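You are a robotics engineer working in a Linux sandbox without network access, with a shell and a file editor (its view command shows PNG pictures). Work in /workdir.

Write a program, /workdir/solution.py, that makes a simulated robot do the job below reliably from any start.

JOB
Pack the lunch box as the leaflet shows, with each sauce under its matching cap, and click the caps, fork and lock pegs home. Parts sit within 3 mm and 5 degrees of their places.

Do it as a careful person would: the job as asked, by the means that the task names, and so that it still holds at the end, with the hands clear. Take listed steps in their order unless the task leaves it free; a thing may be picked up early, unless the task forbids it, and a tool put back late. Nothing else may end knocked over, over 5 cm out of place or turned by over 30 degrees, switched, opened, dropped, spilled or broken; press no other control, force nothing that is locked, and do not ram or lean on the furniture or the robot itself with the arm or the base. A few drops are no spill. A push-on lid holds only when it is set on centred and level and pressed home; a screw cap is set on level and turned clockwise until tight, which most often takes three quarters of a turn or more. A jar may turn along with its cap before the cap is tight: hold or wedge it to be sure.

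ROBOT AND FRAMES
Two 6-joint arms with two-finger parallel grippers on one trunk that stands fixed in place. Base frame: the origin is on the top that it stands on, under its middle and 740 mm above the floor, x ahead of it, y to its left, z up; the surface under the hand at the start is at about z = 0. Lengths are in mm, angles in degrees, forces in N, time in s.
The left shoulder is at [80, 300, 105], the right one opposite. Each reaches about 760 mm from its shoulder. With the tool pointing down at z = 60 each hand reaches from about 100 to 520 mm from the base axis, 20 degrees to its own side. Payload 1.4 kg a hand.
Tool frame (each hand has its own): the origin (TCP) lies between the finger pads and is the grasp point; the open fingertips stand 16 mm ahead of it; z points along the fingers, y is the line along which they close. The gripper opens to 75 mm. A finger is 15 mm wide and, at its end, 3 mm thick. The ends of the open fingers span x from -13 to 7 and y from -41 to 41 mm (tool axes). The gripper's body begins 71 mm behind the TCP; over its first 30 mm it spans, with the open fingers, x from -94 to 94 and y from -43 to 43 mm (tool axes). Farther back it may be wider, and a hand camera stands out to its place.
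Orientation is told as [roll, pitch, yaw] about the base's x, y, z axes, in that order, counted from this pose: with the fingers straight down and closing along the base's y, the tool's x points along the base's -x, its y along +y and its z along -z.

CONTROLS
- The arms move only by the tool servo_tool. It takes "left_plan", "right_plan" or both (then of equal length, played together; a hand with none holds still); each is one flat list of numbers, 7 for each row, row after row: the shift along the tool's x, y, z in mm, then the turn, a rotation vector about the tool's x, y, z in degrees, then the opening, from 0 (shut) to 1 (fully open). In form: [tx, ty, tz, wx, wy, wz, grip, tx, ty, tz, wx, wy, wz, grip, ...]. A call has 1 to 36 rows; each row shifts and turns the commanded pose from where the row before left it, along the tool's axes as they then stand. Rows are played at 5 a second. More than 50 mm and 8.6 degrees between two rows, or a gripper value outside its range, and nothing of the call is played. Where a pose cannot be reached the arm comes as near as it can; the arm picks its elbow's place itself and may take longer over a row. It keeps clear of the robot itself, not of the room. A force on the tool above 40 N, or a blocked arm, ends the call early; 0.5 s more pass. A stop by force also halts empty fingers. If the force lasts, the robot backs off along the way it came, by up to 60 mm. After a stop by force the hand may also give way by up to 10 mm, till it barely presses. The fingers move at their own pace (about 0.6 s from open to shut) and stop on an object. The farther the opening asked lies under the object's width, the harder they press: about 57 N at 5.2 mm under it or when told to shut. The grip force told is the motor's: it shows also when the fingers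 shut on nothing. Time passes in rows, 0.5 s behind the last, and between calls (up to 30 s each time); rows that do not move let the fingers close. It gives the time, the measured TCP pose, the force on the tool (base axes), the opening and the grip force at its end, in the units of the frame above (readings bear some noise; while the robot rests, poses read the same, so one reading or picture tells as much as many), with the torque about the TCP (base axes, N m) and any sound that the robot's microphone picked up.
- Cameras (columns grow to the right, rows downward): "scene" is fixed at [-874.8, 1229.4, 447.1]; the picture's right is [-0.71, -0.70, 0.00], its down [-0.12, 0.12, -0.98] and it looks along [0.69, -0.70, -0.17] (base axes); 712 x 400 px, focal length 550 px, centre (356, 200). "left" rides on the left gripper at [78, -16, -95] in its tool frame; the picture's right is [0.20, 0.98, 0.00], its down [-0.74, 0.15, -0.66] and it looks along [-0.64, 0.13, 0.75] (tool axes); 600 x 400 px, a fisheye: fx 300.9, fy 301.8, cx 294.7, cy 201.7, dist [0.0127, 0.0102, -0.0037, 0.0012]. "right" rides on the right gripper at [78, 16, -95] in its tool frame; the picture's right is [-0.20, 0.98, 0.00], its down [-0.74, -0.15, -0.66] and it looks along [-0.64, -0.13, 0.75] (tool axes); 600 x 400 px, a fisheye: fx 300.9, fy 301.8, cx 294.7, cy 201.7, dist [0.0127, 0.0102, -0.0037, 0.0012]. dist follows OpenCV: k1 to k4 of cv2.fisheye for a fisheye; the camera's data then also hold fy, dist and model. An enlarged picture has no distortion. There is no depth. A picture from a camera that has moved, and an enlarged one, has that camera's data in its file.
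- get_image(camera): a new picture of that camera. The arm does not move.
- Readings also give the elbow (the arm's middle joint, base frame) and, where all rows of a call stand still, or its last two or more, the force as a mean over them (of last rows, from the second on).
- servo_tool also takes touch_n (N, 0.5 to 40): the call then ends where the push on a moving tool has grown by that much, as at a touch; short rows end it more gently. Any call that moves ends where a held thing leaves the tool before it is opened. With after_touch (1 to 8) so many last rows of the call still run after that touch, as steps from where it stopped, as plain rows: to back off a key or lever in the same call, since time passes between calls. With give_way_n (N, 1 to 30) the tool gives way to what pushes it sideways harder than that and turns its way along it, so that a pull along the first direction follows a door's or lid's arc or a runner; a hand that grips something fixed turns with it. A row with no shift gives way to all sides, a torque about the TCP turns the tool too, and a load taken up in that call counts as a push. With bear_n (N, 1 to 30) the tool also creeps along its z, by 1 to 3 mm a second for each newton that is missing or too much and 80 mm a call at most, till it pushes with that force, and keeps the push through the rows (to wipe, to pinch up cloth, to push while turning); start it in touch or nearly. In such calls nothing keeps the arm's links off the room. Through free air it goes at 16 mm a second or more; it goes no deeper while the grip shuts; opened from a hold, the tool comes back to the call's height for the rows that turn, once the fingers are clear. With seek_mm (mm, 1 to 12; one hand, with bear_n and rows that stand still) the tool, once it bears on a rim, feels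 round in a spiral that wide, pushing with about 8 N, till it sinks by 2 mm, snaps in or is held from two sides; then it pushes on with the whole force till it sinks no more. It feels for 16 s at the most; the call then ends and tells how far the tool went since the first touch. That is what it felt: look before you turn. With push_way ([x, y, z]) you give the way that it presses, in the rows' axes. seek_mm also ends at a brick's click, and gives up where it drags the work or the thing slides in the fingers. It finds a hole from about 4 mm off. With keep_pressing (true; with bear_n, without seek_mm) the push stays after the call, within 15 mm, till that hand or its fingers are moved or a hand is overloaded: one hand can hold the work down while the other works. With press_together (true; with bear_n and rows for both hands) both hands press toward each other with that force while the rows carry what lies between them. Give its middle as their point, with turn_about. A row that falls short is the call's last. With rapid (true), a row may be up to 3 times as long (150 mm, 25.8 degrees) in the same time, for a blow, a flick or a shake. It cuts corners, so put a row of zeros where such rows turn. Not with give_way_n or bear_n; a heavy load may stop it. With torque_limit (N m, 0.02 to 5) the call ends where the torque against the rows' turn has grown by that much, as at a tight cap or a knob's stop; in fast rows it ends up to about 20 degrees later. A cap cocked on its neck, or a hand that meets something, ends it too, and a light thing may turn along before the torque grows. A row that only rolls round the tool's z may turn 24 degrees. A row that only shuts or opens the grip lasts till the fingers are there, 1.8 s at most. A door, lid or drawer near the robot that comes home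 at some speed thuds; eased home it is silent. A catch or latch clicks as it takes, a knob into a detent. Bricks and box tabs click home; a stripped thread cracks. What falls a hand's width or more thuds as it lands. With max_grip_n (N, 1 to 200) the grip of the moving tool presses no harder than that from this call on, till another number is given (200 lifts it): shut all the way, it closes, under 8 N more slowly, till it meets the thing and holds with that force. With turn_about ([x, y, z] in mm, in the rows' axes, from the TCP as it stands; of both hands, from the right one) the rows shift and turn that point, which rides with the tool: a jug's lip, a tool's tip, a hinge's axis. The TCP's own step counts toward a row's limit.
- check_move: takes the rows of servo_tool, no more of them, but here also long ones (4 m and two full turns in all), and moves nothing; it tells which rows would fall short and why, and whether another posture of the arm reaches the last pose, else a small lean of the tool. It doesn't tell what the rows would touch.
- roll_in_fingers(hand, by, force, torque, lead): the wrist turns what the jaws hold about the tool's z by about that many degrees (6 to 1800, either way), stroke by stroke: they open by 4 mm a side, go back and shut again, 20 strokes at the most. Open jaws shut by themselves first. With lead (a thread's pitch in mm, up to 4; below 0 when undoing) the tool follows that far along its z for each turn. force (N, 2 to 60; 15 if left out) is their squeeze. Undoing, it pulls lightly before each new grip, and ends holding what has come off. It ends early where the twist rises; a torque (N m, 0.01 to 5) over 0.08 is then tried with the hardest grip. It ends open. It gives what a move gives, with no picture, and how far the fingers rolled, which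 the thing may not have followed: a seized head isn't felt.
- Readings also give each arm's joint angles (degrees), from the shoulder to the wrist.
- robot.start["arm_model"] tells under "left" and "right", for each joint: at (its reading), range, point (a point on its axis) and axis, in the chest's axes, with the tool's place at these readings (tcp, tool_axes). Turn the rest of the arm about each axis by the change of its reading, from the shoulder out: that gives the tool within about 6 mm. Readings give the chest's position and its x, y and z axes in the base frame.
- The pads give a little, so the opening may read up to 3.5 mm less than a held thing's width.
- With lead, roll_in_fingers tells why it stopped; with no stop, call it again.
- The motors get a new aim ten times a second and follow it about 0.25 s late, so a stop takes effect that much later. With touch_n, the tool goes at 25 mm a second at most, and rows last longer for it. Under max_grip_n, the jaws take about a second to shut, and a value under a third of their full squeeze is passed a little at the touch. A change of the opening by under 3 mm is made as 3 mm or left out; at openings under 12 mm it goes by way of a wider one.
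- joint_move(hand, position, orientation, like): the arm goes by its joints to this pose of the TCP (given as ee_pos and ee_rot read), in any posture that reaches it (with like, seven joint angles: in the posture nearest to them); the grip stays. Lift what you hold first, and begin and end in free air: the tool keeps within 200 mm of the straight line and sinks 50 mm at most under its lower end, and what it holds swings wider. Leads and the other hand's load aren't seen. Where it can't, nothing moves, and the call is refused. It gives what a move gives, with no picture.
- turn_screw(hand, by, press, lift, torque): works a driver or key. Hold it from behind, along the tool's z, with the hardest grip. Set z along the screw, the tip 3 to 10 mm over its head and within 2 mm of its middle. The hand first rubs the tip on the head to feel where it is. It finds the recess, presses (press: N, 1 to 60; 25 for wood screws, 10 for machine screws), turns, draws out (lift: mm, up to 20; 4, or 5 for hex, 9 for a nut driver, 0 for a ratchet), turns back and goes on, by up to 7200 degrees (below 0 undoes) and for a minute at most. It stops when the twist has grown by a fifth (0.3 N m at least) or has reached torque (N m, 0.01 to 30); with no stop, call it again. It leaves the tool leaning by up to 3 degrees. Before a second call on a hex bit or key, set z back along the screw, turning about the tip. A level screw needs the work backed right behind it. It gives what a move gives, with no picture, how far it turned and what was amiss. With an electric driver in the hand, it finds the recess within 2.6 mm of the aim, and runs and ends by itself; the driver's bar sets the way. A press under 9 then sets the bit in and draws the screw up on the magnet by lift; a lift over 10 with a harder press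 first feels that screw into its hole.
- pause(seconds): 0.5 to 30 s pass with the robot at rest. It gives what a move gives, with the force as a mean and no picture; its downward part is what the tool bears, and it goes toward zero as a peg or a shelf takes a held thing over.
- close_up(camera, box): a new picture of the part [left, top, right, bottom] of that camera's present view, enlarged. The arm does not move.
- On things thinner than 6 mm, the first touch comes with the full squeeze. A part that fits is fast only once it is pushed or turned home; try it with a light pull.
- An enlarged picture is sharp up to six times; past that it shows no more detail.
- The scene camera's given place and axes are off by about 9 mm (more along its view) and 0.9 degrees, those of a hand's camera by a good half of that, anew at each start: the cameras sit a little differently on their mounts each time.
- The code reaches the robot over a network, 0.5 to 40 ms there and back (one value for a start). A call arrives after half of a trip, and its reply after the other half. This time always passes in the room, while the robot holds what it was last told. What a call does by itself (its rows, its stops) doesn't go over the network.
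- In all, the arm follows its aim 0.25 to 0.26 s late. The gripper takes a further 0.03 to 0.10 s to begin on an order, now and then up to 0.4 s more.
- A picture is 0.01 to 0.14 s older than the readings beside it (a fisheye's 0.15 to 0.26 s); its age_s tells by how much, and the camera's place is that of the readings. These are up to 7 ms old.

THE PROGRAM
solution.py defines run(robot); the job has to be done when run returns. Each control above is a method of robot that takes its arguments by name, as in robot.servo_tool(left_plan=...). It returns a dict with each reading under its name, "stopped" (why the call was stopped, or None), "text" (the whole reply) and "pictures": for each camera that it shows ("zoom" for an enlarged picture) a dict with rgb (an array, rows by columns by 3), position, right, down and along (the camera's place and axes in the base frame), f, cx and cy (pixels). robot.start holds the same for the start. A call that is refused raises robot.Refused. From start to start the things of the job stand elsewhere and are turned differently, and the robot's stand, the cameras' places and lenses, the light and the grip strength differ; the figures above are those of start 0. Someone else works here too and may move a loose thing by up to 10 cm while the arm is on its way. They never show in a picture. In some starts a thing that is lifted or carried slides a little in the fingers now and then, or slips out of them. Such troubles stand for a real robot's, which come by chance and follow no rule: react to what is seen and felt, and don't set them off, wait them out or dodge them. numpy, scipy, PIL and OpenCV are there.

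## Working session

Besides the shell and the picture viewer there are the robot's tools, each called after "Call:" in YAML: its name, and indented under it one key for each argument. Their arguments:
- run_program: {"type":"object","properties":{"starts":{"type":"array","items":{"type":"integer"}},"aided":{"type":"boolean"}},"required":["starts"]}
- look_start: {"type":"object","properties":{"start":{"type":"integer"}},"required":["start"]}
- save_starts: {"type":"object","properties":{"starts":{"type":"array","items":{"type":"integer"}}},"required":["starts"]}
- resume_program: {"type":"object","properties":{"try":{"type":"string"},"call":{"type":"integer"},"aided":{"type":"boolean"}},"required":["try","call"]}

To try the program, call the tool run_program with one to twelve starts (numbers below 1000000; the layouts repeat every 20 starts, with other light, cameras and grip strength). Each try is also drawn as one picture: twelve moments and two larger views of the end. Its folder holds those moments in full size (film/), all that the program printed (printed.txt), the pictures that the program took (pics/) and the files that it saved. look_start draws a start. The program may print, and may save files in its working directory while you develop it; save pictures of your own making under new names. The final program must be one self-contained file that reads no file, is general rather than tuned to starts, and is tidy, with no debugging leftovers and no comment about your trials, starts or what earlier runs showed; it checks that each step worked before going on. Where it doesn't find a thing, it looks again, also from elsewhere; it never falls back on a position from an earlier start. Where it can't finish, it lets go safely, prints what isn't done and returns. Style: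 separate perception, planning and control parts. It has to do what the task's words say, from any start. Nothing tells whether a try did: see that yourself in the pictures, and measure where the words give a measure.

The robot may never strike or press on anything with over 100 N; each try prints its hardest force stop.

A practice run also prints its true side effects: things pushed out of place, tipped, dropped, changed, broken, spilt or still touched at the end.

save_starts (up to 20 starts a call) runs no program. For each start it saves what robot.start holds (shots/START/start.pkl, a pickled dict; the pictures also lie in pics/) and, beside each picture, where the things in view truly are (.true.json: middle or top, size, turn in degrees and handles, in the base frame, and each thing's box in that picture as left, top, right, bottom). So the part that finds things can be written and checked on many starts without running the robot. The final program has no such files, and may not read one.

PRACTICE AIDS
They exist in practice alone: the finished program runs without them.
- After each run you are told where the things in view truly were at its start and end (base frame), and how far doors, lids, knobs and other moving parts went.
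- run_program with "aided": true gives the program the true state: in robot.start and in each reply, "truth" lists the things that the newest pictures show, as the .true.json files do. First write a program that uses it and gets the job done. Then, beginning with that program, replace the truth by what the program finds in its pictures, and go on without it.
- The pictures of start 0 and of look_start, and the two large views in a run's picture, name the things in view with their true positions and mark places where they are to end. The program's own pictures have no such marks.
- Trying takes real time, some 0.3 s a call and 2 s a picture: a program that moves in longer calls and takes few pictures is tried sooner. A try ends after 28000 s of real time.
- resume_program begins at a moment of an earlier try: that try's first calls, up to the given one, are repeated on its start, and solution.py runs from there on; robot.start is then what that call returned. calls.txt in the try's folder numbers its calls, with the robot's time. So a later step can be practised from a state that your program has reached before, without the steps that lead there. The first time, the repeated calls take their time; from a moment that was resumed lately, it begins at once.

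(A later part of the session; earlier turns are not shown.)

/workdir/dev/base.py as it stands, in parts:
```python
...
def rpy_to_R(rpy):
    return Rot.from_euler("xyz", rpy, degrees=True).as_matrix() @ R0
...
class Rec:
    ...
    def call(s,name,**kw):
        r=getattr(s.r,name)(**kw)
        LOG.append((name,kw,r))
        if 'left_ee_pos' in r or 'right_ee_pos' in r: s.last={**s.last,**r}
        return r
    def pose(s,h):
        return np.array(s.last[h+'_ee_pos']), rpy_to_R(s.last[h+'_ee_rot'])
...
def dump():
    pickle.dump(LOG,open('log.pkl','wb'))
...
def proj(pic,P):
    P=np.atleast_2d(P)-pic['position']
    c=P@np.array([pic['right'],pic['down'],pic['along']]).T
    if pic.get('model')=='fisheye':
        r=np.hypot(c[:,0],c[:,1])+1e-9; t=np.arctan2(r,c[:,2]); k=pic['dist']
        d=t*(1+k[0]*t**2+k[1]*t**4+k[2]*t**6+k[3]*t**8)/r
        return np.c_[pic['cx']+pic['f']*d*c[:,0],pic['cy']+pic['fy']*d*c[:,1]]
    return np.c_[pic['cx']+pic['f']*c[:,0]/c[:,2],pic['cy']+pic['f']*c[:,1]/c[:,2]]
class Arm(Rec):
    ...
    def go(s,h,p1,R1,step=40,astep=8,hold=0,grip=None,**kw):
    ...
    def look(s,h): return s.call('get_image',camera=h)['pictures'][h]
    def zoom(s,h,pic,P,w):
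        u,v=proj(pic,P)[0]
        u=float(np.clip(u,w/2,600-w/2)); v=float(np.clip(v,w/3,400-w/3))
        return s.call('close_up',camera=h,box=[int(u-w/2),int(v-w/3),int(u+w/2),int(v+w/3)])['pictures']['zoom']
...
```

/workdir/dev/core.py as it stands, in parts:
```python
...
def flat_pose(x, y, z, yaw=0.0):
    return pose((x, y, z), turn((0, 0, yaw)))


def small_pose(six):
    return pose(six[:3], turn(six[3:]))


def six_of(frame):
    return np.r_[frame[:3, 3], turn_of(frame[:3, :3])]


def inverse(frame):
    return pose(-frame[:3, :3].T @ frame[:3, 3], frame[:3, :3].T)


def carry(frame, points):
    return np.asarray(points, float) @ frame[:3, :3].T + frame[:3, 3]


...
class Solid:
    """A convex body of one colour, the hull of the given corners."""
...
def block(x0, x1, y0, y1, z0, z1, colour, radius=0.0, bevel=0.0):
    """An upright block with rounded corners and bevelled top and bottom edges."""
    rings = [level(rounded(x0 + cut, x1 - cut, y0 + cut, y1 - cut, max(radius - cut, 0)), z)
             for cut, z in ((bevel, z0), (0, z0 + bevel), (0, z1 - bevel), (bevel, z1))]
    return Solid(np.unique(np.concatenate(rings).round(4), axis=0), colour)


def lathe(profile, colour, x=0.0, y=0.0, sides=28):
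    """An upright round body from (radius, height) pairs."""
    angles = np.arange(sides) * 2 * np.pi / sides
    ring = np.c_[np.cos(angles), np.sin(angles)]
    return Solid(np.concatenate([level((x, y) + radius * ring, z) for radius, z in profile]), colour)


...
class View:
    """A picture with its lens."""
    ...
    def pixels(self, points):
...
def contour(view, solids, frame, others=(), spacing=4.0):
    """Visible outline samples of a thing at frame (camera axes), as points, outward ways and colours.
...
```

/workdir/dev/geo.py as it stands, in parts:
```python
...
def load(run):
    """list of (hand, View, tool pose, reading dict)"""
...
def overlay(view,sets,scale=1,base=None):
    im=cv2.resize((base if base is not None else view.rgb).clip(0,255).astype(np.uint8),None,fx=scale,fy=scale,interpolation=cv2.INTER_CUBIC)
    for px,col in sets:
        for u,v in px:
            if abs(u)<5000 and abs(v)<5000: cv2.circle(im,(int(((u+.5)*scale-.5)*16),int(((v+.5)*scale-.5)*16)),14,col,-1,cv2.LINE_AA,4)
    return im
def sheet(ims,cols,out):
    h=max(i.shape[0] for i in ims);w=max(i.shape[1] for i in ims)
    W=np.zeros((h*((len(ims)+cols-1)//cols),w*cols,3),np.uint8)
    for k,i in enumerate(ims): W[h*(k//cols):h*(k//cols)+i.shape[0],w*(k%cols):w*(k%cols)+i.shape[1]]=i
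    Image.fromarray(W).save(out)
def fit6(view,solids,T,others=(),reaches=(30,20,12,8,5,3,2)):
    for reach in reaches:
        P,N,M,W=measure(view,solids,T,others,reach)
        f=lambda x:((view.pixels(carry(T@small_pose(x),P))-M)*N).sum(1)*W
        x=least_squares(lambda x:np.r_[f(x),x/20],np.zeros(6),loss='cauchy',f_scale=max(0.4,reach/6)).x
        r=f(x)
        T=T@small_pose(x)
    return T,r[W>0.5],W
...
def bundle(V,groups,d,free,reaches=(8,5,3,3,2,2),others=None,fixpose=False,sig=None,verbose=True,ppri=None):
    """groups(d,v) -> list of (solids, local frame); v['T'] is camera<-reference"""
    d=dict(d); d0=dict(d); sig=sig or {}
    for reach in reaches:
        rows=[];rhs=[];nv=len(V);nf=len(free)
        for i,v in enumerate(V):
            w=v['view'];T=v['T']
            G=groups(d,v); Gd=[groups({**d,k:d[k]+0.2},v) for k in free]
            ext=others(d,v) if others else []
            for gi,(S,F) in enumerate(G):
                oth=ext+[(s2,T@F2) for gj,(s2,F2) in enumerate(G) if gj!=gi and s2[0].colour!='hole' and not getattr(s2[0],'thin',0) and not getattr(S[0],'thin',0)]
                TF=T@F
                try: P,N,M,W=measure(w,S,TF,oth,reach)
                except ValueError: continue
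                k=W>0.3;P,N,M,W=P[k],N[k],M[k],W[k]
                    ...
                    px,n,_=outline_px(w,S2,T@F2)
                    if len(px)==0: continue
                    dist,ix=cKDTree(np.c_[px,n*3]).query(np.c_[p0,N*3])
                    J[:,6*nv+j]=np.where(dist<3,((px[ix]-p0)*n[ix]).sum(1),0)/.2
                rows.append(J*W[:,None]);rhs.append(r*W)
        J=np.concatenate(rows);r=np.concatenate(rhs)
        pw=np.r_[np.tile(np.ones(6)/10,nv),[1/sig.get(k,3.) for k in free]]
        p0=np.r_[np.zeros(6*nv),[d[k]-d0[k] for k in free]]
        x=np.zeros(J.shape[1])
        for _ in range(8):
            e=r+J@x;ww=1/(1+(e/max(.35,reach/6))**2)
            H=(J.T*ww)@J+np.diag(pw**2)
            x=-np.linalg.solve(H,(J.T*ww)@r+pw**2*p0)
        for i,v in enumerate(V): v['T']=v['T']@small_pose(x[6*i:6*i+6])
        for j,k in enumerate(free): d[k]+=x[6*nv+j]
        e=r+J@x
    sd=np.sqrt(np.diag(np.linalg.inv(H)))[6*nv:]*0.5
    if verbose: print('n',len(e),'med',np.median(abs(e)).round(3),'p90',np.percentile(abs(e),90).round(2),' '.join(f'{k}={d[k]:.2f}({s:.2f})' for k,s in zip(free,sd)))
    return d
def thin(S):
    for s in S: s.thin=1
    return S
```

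View /workdir/pics/m.png

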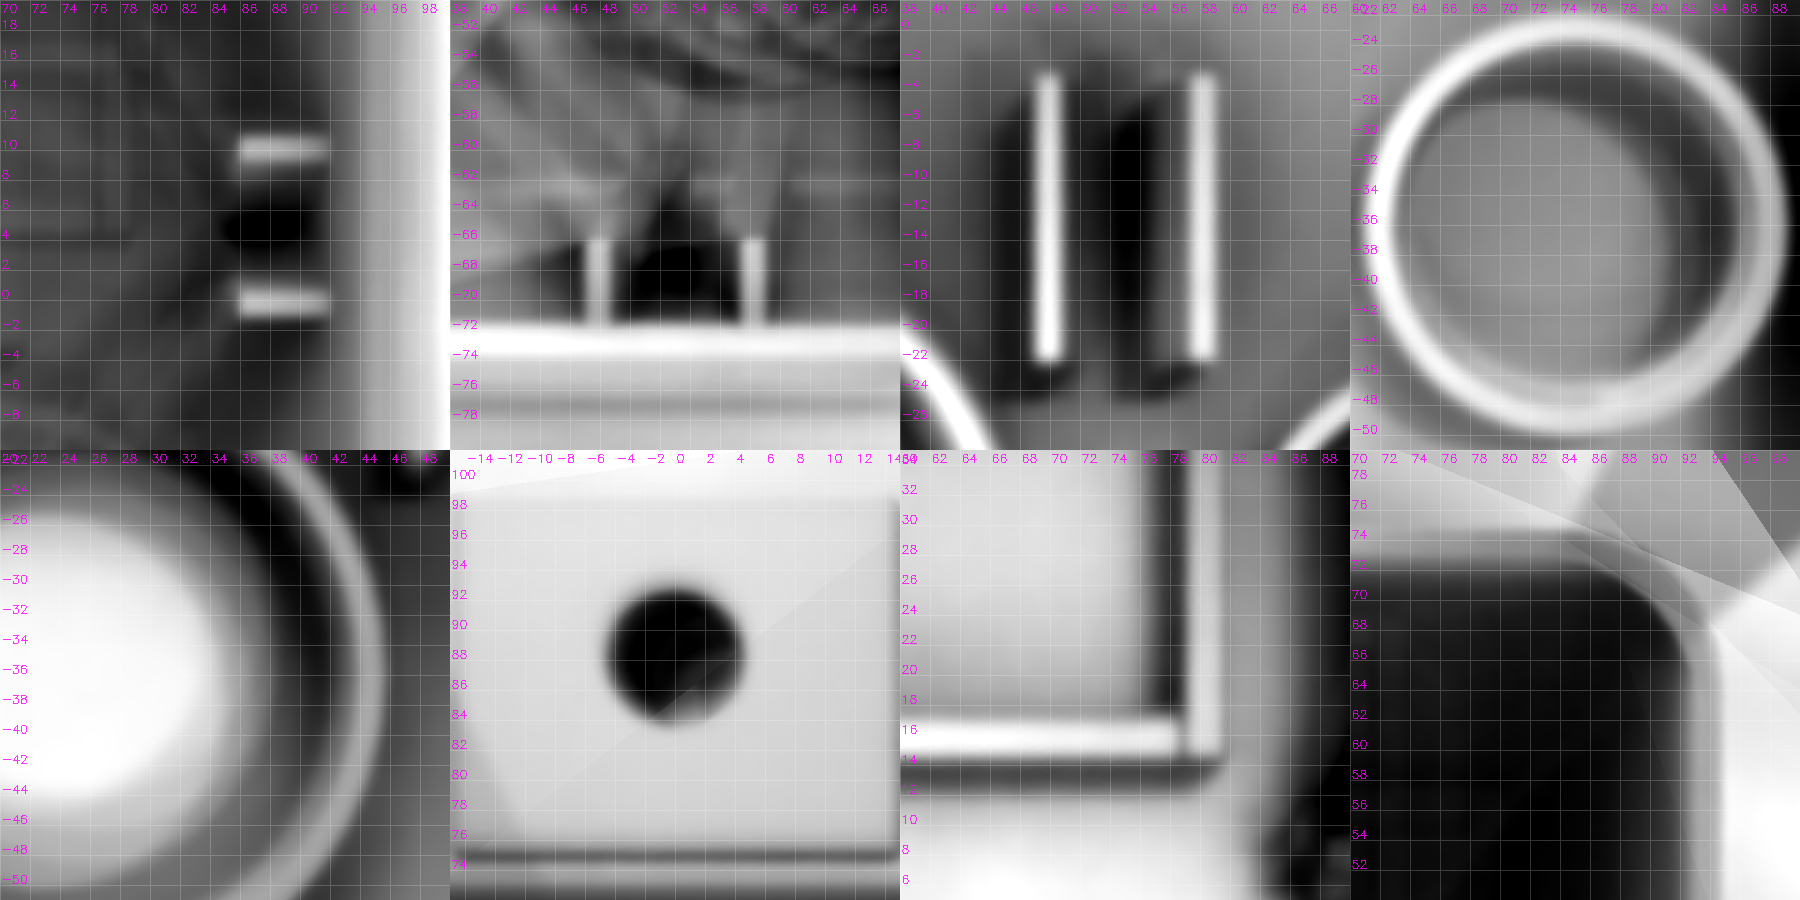

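```bash
cd /workdir/dev; cat > g3.py <<'EOF'
from geo import *
def ice(d):
    S=[block(-d['iw']-3,d['iw']+3,-d['iy'],d['iy'],0,16,'blue',0,d['ib'])]
    for sg in(1,-1):
        b=block(d['ix'],d['il'],-d['ih'],d['ih'],0,16,'blue',d['ir'],d['ib']).corners
        b=b[b[:,0]>60]
        e=[(x,s*(y-c),z) for x,y in((d['iw'],d['iy']),(d['ix'],d['ih'])) for s in(1,-1) for c,z in((d['ib'],0),(0,d['ib']),(0,16-d['ib']),(d['ib'],16))]
        S.append(Solid(np.r_[b,e]*(sg,1,1),'blue'))
    return S
def roll(prof,col,ry,rz,zc=16):
    a=np.arange(20)*np.pi/10
    return Solid([(x,ry*k*np.cos(t),zc+rz*k*np.sin(t)) for x,k in prof for t in a],col)
def wrapm(d):
    return [roll([(-d['wb'],1),(d['wb'],1)],'red',d['wy'],d['wz'],d['wc'])]+[roll([(s*d['wb'],1),(s*d['wp'],1)],'white',d['wy'],d['wz'],d['wc']) for s in(1,-1)]+\
      [roll([(s*d['wp'],d['wk']/17),(s*d['wq'],d['wk']/17),(s*d['wl'],d['we']/17)],'green',d['wy'],d['wz'],d['wc']) for s in(1,-1)]
def div(d,L):
    return [block(-L,L,-d['dt'],d['dt'],0,d['dh'],'white'),block(-d['tl'],d['tl'],-d['tt'],d['tt'],d['tz0'],d['tz1'],'white',d['tr'],d['tb'])]
def pot(d,c): return [lathe([(d['sr']-.05,d['sz']-.5),(d['sr'],d['sz'])],c)]
def peg(d): return [lathe([(d['pr']-d['pb0'],d['pz0']),(d['pr'],d['pz0']+d['pb0']),(d['pr'],30-d['pb']),(d['pr']-d['pb'],30)],'orange')]
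d=dict(iw=21,iy=14,ix=29,il=78,ih=24,ir=6,ib=2,wb=6,wy=17,wz=16,wc=16,wp=37,wk=16.5,wq=60,wl=69,we=12,dt=2,dh=50,tl=15,tt=6,tz0=38,tz1=52,tr=2,tb=1.5,sr=16.5,sz=38,pr=9,pb0=1,pz0=14,pb=2,L1=91,L2=36.5)
pos=dict(ice=(417,387),wrap=(347,387),long=(287,375),short=(287,240),k=(232,370),m=(232,300),y=(232,440),p1=(417,240),p2=(352,240))
for k,(x,y) in pos.items(): d[k+'X']=x-325;d[k+'Y']=y-335
def groups(d,v):
    F=lambda k:flat_pose(d[k+'X'],d[k+'Y'],4,-90)
    return [(ice(d),F('ice')),(wrapm(d),F('wrap')),(div(d,d['L1']),F('long')),(div(d,d['L2']),F('short')),(pot(d,'red'),F('k')),(pot(d,'yellow'),F('m')),(pot(d,'white'),F('y')),(peg(d),F('p1')),(peg(d),F('p2'))]
def moved(S,F): return [Solid(carry(F,s.corners),s.colour) for s in S]
if __name__=='__main__':
    V=[v for v in load('007_start4') if v['zoom']][:9]
    B=flat_pose(335.5,319,0,0.8)
    err=small_pose([5,0,0,0,-2.5,4.5])
    allS=[s for S,F in groups(d,0) for s in moved(S,F) if s.colour!='white']
    for v in V:
        w=v['view'];v['T']=fit6(w,allS,inverse(w.stated@err)@B,reaches=(40,40,30,20,12,8,5))[0]
    d=bundle(V,groups,d,[],reaches=(12,8,5))
    d=bundle(V,groups,d,'iw iy ix ir ib wb wy wz wc wp wk wq wl we dt dh tl tt tz0 tz1 sr sz pr pz0 pb wrapX wrapY'.split(),reaches=(8,5,3,3))
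    ims=[]
    for v in V:
        w=v['view'];print(np.round(six_of(inverse(w.stated)@B@inverse(v['T'])),1))
        ims.append(overlay(w,[(w.pixels(carry(v['T']@F,contour(w,S,v['T']@F)[0])),(255,0,255)) for S,F in groups(d,v)])[::-1,::-1])
    sheet(ims[:6],3,'/workdir/pics/m.png')
    pickle.dump((V,d),open('trayviews.pkl','wb'))
EOF
time python3 g3.py
```

```text
n 4854 med 0.549 p90 2.93 
n 4683 med 0.233 p90 0.88 iw=19.85(0.08) iy=15.00(0.03) ix=29.46(0.09) ir=7.15(0.10) ib=2.23(0.03) wb=5.93(0.02) wy=17.79(0.02) wz=11.73(0.10) wc=20.30(0.08) wp=36.03(0.02) wk=15.99(0.03) wq=59.82(0.18) wl=67.09(0.04) we=12.97(0.08) dt=2.06(0.01) dh=51.61(0.08) tl=15.04(0.03) tt=6.06(0.01) tz0=37.15(0.17) tz1=51.48(0.09) sr=16.76(0.01) sz=38.51(0.08) pr=8.83(0.02) pz0=13.25(0.09) pb=2.66(0.10) wrapX=21.70(0.03) wrapY=52.03(0.02)
[ 7.5  2.7  0.5  1.4 -4.4  4. ]
[ 7.8  3.3  0.4  1.3 -3.6  4.4]
[ 6.2  1.4  0.3  1.2 -4.4  3.9]
[ 7.9  3.1 -0.   1.3 -3.7  4.3]
[11.4  3.2  4.7  0.1 -4.8  3.6]
[12.8  3.6  2.5  0.9 -4.5  3.7]
[ 7.1  3.  -0.   1.4 -4.1  4.3]
[10.7 -2.8 -3.3  0.8 -3.4  4.9]
[ 8.2  0.2 -0.5  0.6 -3.2  4.8]
real	0m22.515s
user	0m22.784s
sys	0m0.278s
```

View /workdir/pics/m.png

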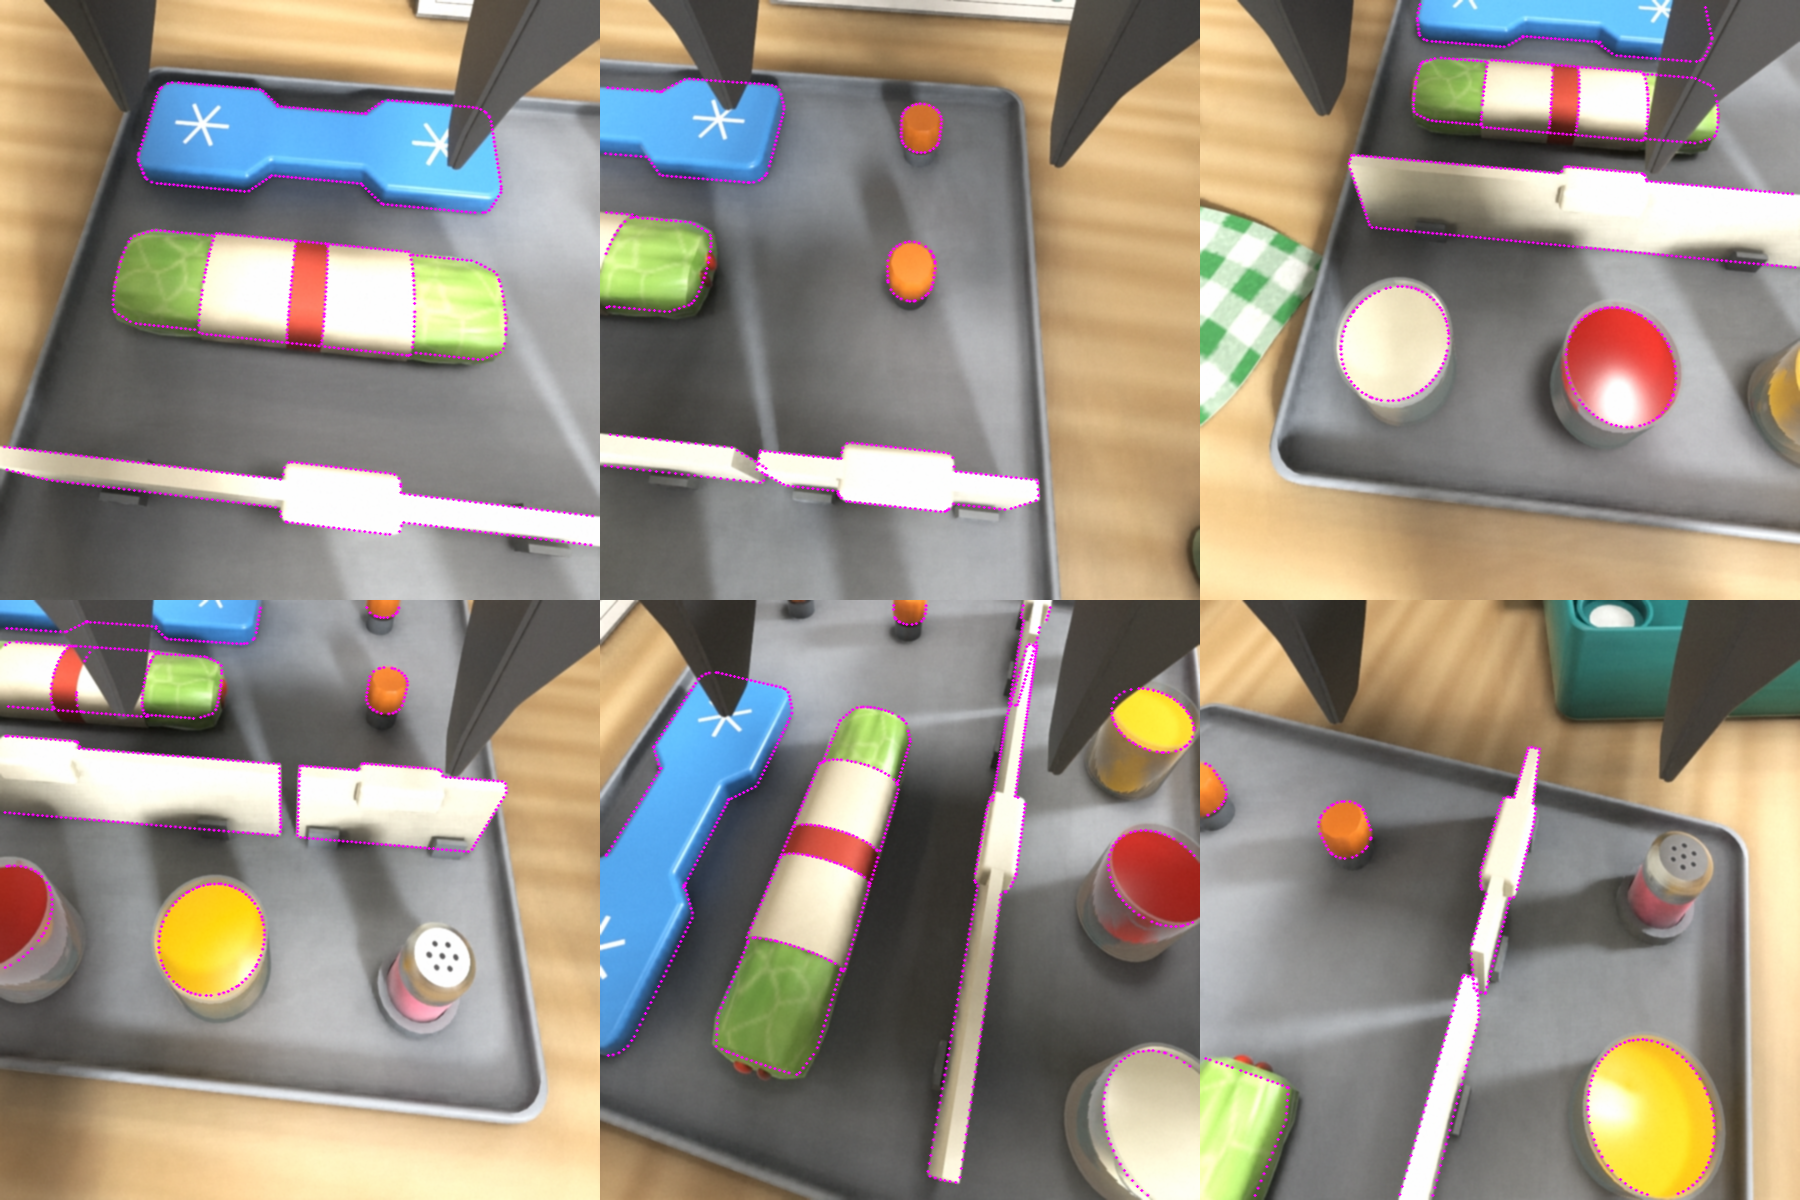

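```bash
cd /workdir/dev; cat > g4.py <<'EOF'
from geo import *
from g3 import moved
def lid(d):
    S=[block(-95,95,-d['hw'],d['hw'],d['z0'],d['z1'],'white',d['r'],d['bev'])]
    for sg in(1,-1): S.append(block(-d['ew'],d['ew'],*sorted((sg*70,sg*d['ey'])),d['ez0'],d['ez1'],'white'))
    return S
def top(d):
    return thin([block(d['hx']-d['hl'],d['hx']+d['hl'],d['hy']-d['ht'],d['hy']+d['ht'],d['z1'],31,'teal',d['hr'],d['hb']),
      block(d['cx']-d['cl'],d['cx']+d['cl'],d['cy']-d['ct'],d['cy']+d['ct'],d['z1'],d['cz'],'teal')])
def cap(d,c): return [lathe([(d['cr'],0),(d['cr'],12-d['cb']),(d['cr']-d['cb'],12)],c)]
def fork(d):
    S=[block(d['f0'],d['f1'],-d['fw'],d['fw'],0,d['fh'],'green',d['fb'],d['fb'])]
    pl=lambda P:Solid([(x,y,z) for x,y in P for z in(d['tz0'],d['tz1'])],'green')
    S.append(pl([(x,s*y) for x,y in((d['f1']-1,d['nw']),(d['sx'],d['sw']),(d['gx'],d['gw'])) for s in(1,-1)]))
    for s in(1,-1): S.append(pl([(d['gx']-1,s*d['gw']),(d['gx']-1,s*d['gi']),(d['tx'],s*d['to']),(d['tx'],s*d['ti'])]))
    S.append(pl([(d['gx']-1,s*d['mi']) for s in(1,-1)]+[(d['tx'],s*d['mt']) for s in(1,-1)]))
    return S
d=dict(hw=75,z0=5,z1=9,r=10,bev=1,ew=15,ey=99,ez0=5,ez1=9,hx=0,hl=32,hy=8,ht=7,hr=3,hb=2,cx=0,cl=17,cy=-42,ct=8,cz=19,cr=20.5,cb=1,
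  f0=-64,f1=24,fw=6,fh=11,fb=1.5,tz0=3,tz1=7,nw=5,sx=35,sw=12,gx=45,gw=12,gi=6,tx=64,to=11,ti=8.5,mi=2.5,mt=1,
  fX=-8,fY=-124,fZ=11,rX=145.5,rY=-60.5,wX=145,wY=8,yX=145,yY=76)
def groups(d,v):
    F=lambda k:flat_pose(d[k+'X'],d[k+'Y'],4,0)
    return [(lid(d),flat_pose(0,0,4)),(top(d),flat_pose(0,0,4)),(cap(d,'red'),F('r')),(cap(d,'white'),F('w')),(cap(d,'yellow'),F('y')),(fork(d),flat_pose(d['fX'],d['fY'],d['fZ']))]
if __name__=='__main__':
    V=[v for v in load('006_start4') if v['zoom'] and v['cam']=='right']
    B=flat_pose(345,-245,0,-78)
    allS=[s for S,F in groups(d,0) for s in moved(S,F)]
    for v in V:
        w=v['view'];T=inverse(w.stated)@B
        T=fit6(w,[s for s in allS if s.colour!='white'],T,reaches=(50,40,30,20,12))[0]
        v['T']=T
    d=bundle(V,groups,d,'hy cy fX fY rX rY wX wY yX yY'.split(),reaches=(20,12,8,5))
    d=bundle(V,groups,d,'hw z0 z1 r ew ey ez0 ez1 hx hl hy ht hb cx cl cy ct cz cr cb f1 fw fh tz0 tz1 nw sx sw gx gw gi tx to ti mi mt fX fY rX rY wX wY yX yY'.split(),reaches=(8,8,5,5,3,3))
    ims=[]
    for v in V:
        w=v['view'];print(np.round(six_of(inverse(w.stated)@B@inverse(v['T'])),1))
        ims.append(overlay(w,[(w.pixels(carry(v['T']@F,contour(w,S,v['T']@F)[0])),(255,0,255)) for S,F in groups(d,v)])[::-1,::-1])
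    sheet(ims[:6],3,'/workdir/pics/m.png')
    pickle.dump((V,d),open('tray2views.pkl','wb'))
EOF
time python3 g4.py
```

```text
n 2560 med 0.435 p90 2.73 hy=3.98(0.03) cy=-40.70(0.03) fX=-11.59(0.06) fY=-123.67(0.02) rX=144.15(0.06) rY=-61.11(0.05) wX=144.00(0.07) wY=6.18(0.07) yX=144.20(0.09) yY=73.94(0.13)
n 2546 med 0.139 p90 0.52 hw=75.09(0.03) z0=9.32(0.09) z1=10.85(0.13) r=9.77(0.11) ew=14.92(0.03) ey=99.06(0.04) ez0=10.74(0.12) ez1=10.21(0.19) hx=-0.05(0.04) hl=31.67(0.04) hy=4.11(0.04) ht=6.95(0.04) hb=2.56(0.10) cx=-0.28(0.04) cl=17.68(0.04) cy=-41.43(0.04) ct=8.84(0.03) cz=19.55(0.15) cr=20.43(0.04) cb=0.98(0.13) f1=22.69(0.17) fw=4.29(0.03) fh=14.45(0.18) tz0=3.34(0.16) tz1=3.26(0.17) nw=6.31(0.11) sx=32.37(0.17) sw=11.94(0.06) gx=44.33(0.11) gw=11.93(0.05) gi=6.04(0.06) tx=64.24(0.13) to=10.16(0.05) ti=7.92(0.06) mi=2.96(0.06) mt=1.12(0.06) fX=-9.16(0.07) fY=-124.27(0.04) rX=144.82(0.08) rY=-60.99(0.05) wX=144.91(0.09) wY=6.93(0.08) yX=144.91(0.10) yY=74.93(0.13)
[-2.7 -2.3 17.2 -1.9 -0.3 -2.9]
[-3.7 -3.  17.2 -2.3 -0.2 -2.9]
[-3.1 -2.1 15.9 -1.1 -0.5 -3.2]
[-1.9  7.1 16.5  1.4 -1.1 -3.3]
[-9.1 -3.6 17.9 -2.5  2.4 -0.8]
real	0m20.374s
user	0m20.527s
sys	0m0.466s
```

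View /workdir/pics/m.png

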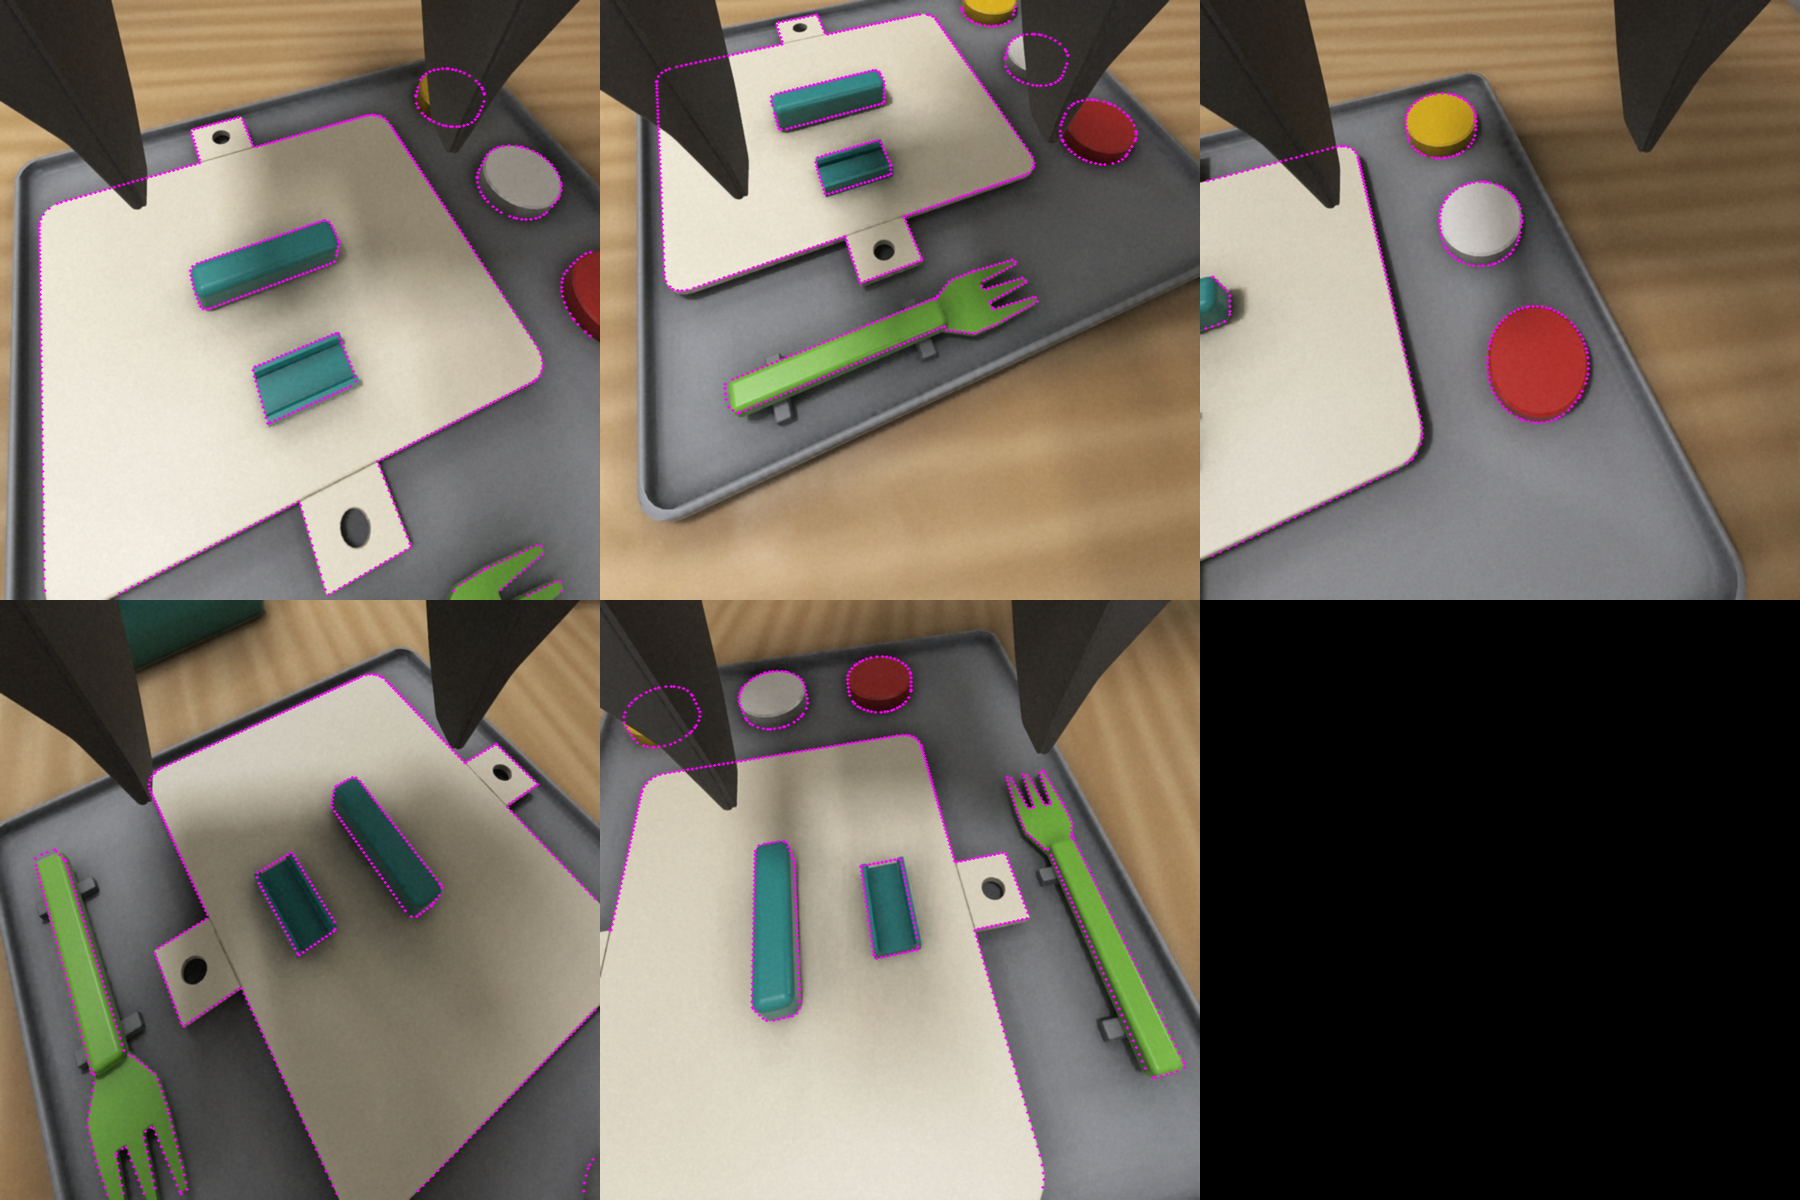

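```bash
cd /workdir; cat dev/base.py > solution.py; cat >> solution.py <<'EOF'
def run(robot):
    s=Arm(robot)
    h='left'
    sc=robot.start['pictures']['scene']
    def z(P,w):
        u,v=proj(sc,P)[0]
        s.call('close_up',camera='scene',box=[int(u-w/2),int(v-w/2),int(u+w/2),int(v+w/2)])
    P=np.array([250,480,150.])
    d=P-sc['position']; az=np.degrees(np.arctan2(d[1],d[0]))
    print(az)
    for yaw in (az+180,az+135,az+90,az+45,az):
        s.go(h,P,[0,0,yaw],hold=2); z(P+[0,0,50],230)
    s.go(h,P,[0,0,az+90],hold=2)
    for g in (0.75,0.5,0.25,0):
        s.go(h,*s.cmd[h],grip=g,hold=4); s.look(h)
    z(P+[0,0,50],230)
    dump()
EOF
```

```text
(no output)
```

Call:
run_program:
  starts: [15]

```text
start 15: the program ran to its end; ended at 24 s after 20 calls; force stops 0; side effects: none; picture: runs/008_start15/film.png
truly, at the start (base frame, mm): lunch box middle [318.0, 39.0, 33.0], turned -73.0 degrees; ice pack middle [417.0, 387.0, 12.0], turned -90.0 degrees; rolled lettuce wrap middle [347.0, 387.0, 20.0], turned -90.0 degrees; long divider middle [287.0, 375.0, 31.0], turned -90.0 degrees; short divider middle [287.0, 240.0, 30.0], turned -90.0 degrees; ketchup pot middle [232.0, 370.0, 26.0], turned -90.0 degrees; mustard pot middle [232.0, 300.0, 26.0], turned -90.0 degrees; mayo pot middle [232.0, 440.0, 27.0], turned -90.0 degrees; mini shaker middle [230.0, 230.0, 29.0], turned -90.0 degrees; lunch box lid middle [345.0, -212.0, 20.0], turned -91.0 degrees; red pot cap middle [281.0, -355.0, 10.0], turned -91.0 degrees; yellow pot cap middle [417.0, -359.0, 10.0], turned -91.0 degrees; white pot cap middle [349.0, -357.0, 10.0], turned -91.0 degrees; lunch fork middle [221.0, -200.0, 17.0], turned -91.0 degrees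; lock peg middle [417.0, 240.0, 19.0], turned -90.0 degrees; lock peg middle [352.0, 240.0, 19.0], turned -90.0 degrees
truly, at the end (base frame, mm): lunch box middle [318.0, 39.0, 33.0], turned -73.0 degrees; ice pack middle [417.0, 387.0, 12.0], turned -90.0 degrees; rolled lettuce wrap middle [347.0, 387.0, 20.0], turned -90.0 degrees; long divider middle [287.0, 375.0, 31.0], turned -90.0 degrees; short divider middle [287.0, 240.0, 30.0], turned -90.0 degrees; ketchup pot middle [232.0, 370.0, 26.0], turned -90.0 degrees; mustard pot middle [232.0, 300.0, 26.0], turned -90.0 degrees; mayo pot middle [232.0, 440.0, 27.0], turned -90.0 degrees; mini shaker middle [230.0, 230.0, 29.0], turned -90.0 degrees; lunch box lid middle [345.0, -212.0, 20.0], turned -91.0 degrees; red pot cap middle [281.0, -355.0, 10.0], turned -91.0 degrees; yellow pot cap middle [417.0, -359.0, 10.0], turned -91.0 degrees; white pot cap middle [349.0, -357.0, 10.0], turned -91.0 degrees; lunch fork middle [221.0, -200.0, 17.0], turned -91.0 degrees; lock peg middle [417.0, 240.0, 19.0], turned -90.0 degrees; lock peg middle [352.0, 240.0, 19.0], turned -90.0 degrees
-38.126937559186906
```

```bash
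cd /workdir; python3 - <<'EOF'
import sys,glob; sys.path.insert(0,'dev')
from geo import *
ims=[]
for f in sorted(glob.glob('runs/008_start15/pics/*zoom.png')):
    im=np.array(Image.open(f).convert('RGB'))[:,100:612].astype(float)
    ims.append(cv2.resize((255*(im/255)**0.6).astype(np.uint8),None,fx=1.2,fy=1.2))
sheet(ims,3,'pics/m.png')
EOF
```

```text
(no output)
```

View /workdir/pics/m.png

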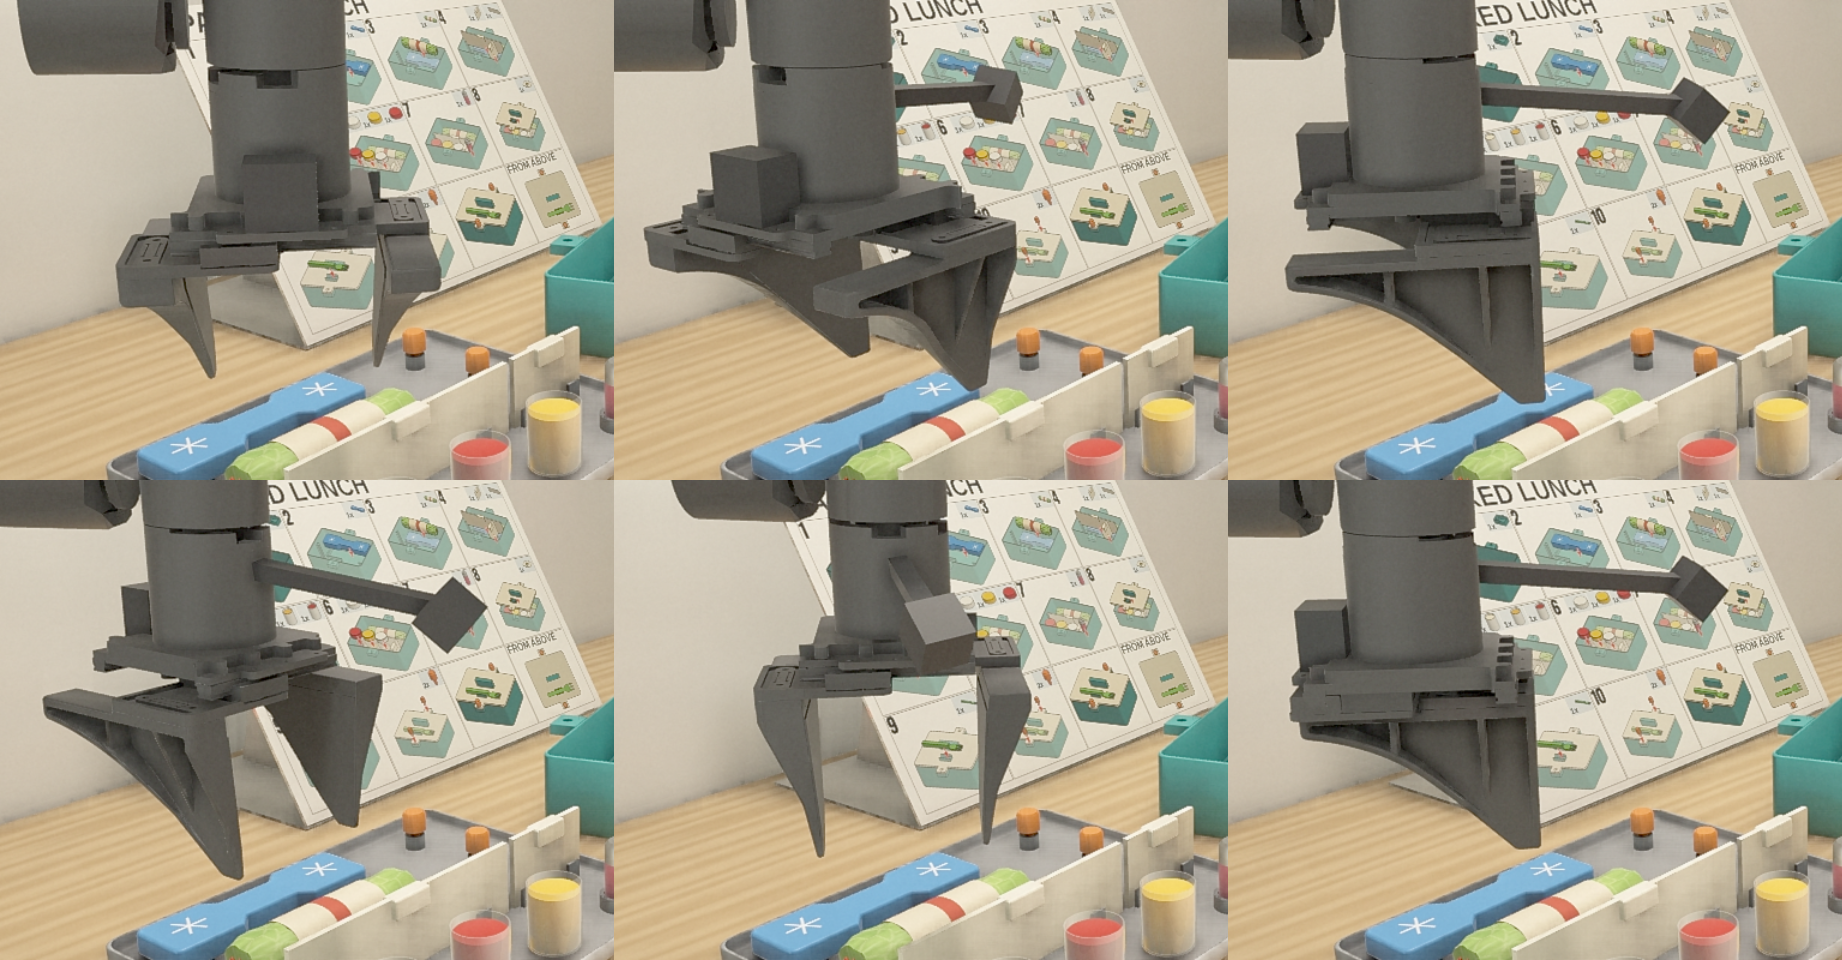

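```bash
cd /workdir/dev; python3 - <<'EOF'
s=open('geo.py').read()
s=s.replace("rows=[];rhs=[];nv=len(V);nf=len(free)\n        for i,v in enumerate(V):\n","ids=sorted({v.get('id',id(v)) for v in V},key=str);rows=[];rhs=[];nv=len(ids);nf=len(free)\n        for v in V:\n            i=ids.index(v.get('id',id(v)))\n")
s=s.replace("        x=np.zeros(J.shape[1])\n","""        for v in V:
            if 'prior' in v:
                i=ids.index(v.get('id',id(v)));pw[6*i:6*i+6]=0
        x=np.zeros(J.shape[1]);Hp=np.diag(pw**2);gp=pw**2*p0
        for v in {v.get('id',id(v)):v for v in V}.values():
            if 'prior' in v:
                i=ids.index(v.get('id',id(v)));T0,sg=v['prior']
                f=lambda x:six_of(T0@inverse(v['T']@small_pose(x)))/sg
                e=f(np.zeros(6));A=np.array([(f(np.eye(6)[j]*.01)-e)/.01 for j in range(6)]).T
                Hp[6*i:6*i+6,6*i:6*i+6]=A.T@A;gp[6*i:6*i+6]=A.T@e
""")
s=s.replace("H=(J.T*ww)@J+np.diag(pw**2)\n            x=-np.linalg.solve(H,(J.T*ww)@r+pw**2*p0)","H=(J.T*ww)@J+Hp\n            x=-np.linalg.solve(H,(J.T*ww)@r+gp)")
s=s.replace("for i,v in enumerate(V): v['T']=v['T']@small_pose(x[6*i:6*i+6])","for v in V:\n            i=ids.index(v.get('id',id(v)));v['T']=v['T']@small_pose(x[6*i:6*i+6])")
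open('geo.py','w').write(s)
EOF
cat > g5.py <<'EOF'
from geo import *
from base import rpy_to_R
LV=[16,14,5,-5,-15,-25,-35,-45,-55]
d={}
for k,(xm,xp,t,t2,yi) in enumerate([(-6,4,2.5,2.5,0),(-9,5,3,3,0),(-17,5,5,4,0),(-27,5,7,5,0),(-37,5,10,6,0),(-50,5,14,8,0),(-66,5,19,12,0),(-90,5,24,20,0),(-94,5,26,24,0)]):
    d[f'm{k}']=xm;d[f'p{k}']=xp;d[f't{k}']=t;d[f'u{k}']=t2;d[f'i{k}']=yi;d[f'j{k}']=0;d[f'q{k}']=0
def finger(d,half,sg):
    ring=lambda k:[(d[f'p{k}'],sg*(half+d[f'i{k}']),LV[k]),(d[f'p{k}']+d[f'q{k}'],sg*(half+d[f't{k}']),LV[k]),(d[f'm{k}'],sg*(half+d[f'j{k}']),LV[k]),(d[f'm{k}'],sg*(half+d[f'u{k}']),LV[k])]
    return [Solid(ring(k)+ring(k+1),'dark') for k in range(len(LV)-1)]
cache={}
def groups(d,v):
    half=v['rd'][v['hand']+'_width']/2
    key=(round(half,1),tuple(d.values()))
    if key not in cache: cache[key]=finger(d,half,1)+finger(d,half,-1)
    return [(cache[key],np.eye(4))]
top=[block(-130,8,-90,90,-120,-54,'dark')]
def others(d,v): return [(top,v['T'])]
def nominal(h):
    s=1 if h=='left' else -1
    a=np.array([-0.643,0.133*s,0.754]);r=np.array([0.2026*s,0.979,0]);a/=np.linalg.norm(a);r-=a*(r@a);r/=np.linalg.norm(r)
    return pose([77.9,-16.1*s,-94.7],np.c_[r,np.cross(a,r),a])
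if __name__=='__main__':
    V=[]
    for s in range(20):
        st=pickle.load(open(f'../shots/{s}/start.pkl','rb'))
        for h in('left','right'): V.append(dict(view=View(st['pictures'][h]),rd=st,hand=h,id=f'{s}{h}'))
    V+=[dict(v,hand='left',id='15left') for v in load('008_start15') if v['cam']=='left'][1:4]
    V+=[dict(v,hand='right',id='4right') for v in load('006_start4') if v['cam']=='right'][-3:-1]
    for v in V: v['T']=inverse(nominal(v['hand']));v['prior']=(v['T'].copy(),np.array([3,3,4,.3,.3,.3])/3)
    SC=[dict(v,hand='left') for v in load('008_start15') if v['zoom']][:5]
    for v in SC:
        v['T']=inverse(v['view'].stated)@pose(v['rd']['left_ee_pos'],rpy_to_R(v['rd']['left_ee_rot']))
    A=V+SC
    bundle(A,groups,d,[],reaches=(25,25,15,10),others=others)
    n=range(len(LV))
    free=[f'{c}{k}' for c in 'mpt' for k in n]
    d=bundle(A,groups,d,free,reaches=(10,8,5),others=others,verbose=False)
    free+=[f'{c}{k}' for c in 'uiq' for k in n if c+str(k) not in('i0','i1','i2')]+[f'j{k}' for k in n if k>2]
    d=bundle(A,groups,d,free,reaches=(5,4,3),others=others,sig={k:0.7 for k in free if k[0] in 'ijq'},verbose=False)
    bundle(A,groups,d,[],reaches=(3,),others=others)
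    for c in 'mptuijq': print(c,[round(float(d[f'{c}{k}']),1) for k in n])
    E=np.array([six_of(v['prior'][0]@inverse(v['T'])) for v in V[:40]])
    print(E[0::2].mean(0).round(2),E[1::2].mean(0).round(2),E.std(0).round(2))
    ims=[]
    for v in SC+V[:2]+V[-4:-2]:
        w=v['view']
        ims.append(overlay(w,[(w.pixels(carry(v['T'],contour(w,groups(d,v)[0][0],v['T'],others(d,v))[0])),(255,0,255))])[:,:600])
    sheet(ims,3,'/workdir/pics/m.png')
    pickle.dump((A,d),open('fingerviews.pkl','wb'))
EOF
time python3 g5.py
```

```text
n 9411 med 0.93 p90 3.84 
n 9118 med 0.295 p90 1.23 
m [-1.9, -6.7, -14.5, -22.5, -30.8, -38.5, -60.4, -88.4, -112.0]
p [4.2, 5.3, 5.3, 5.3, 5.3, 5.4, 5.8, 6.3, 3.7]
t [1.9, 2.8, 4.5, 6.0, 7.8, 12.2, 16.2, 20.2, 26.4]
u [0.1, 2.4, 2.8, 5.4, 7.4, 12.5, 11.6, 15.2, 20.8]
i [0.0, 0.0, 0.0, -2.5, -1.9, -1.1, -0.3, 0.2, -0.3]
j [0.0, 0.0, 0.0, 0.2, 0.7, 0.9, 2.3, -0.2, -0.2]
q [-0.3, 0.0, -0.0, 0.2, 0.6, 0.5, 0.2, -0.0, -0.0]
[ 0.71  1.93  1.07 -0.05  0.04  0.03] [ 0.5   1.58  0.73 -0.04  0.01  0.01] [2.77 2.84 6.2  0.07 0.08 0.12]
real	3m5.454s
user	3m8.207s
sys	0m0.757s
```

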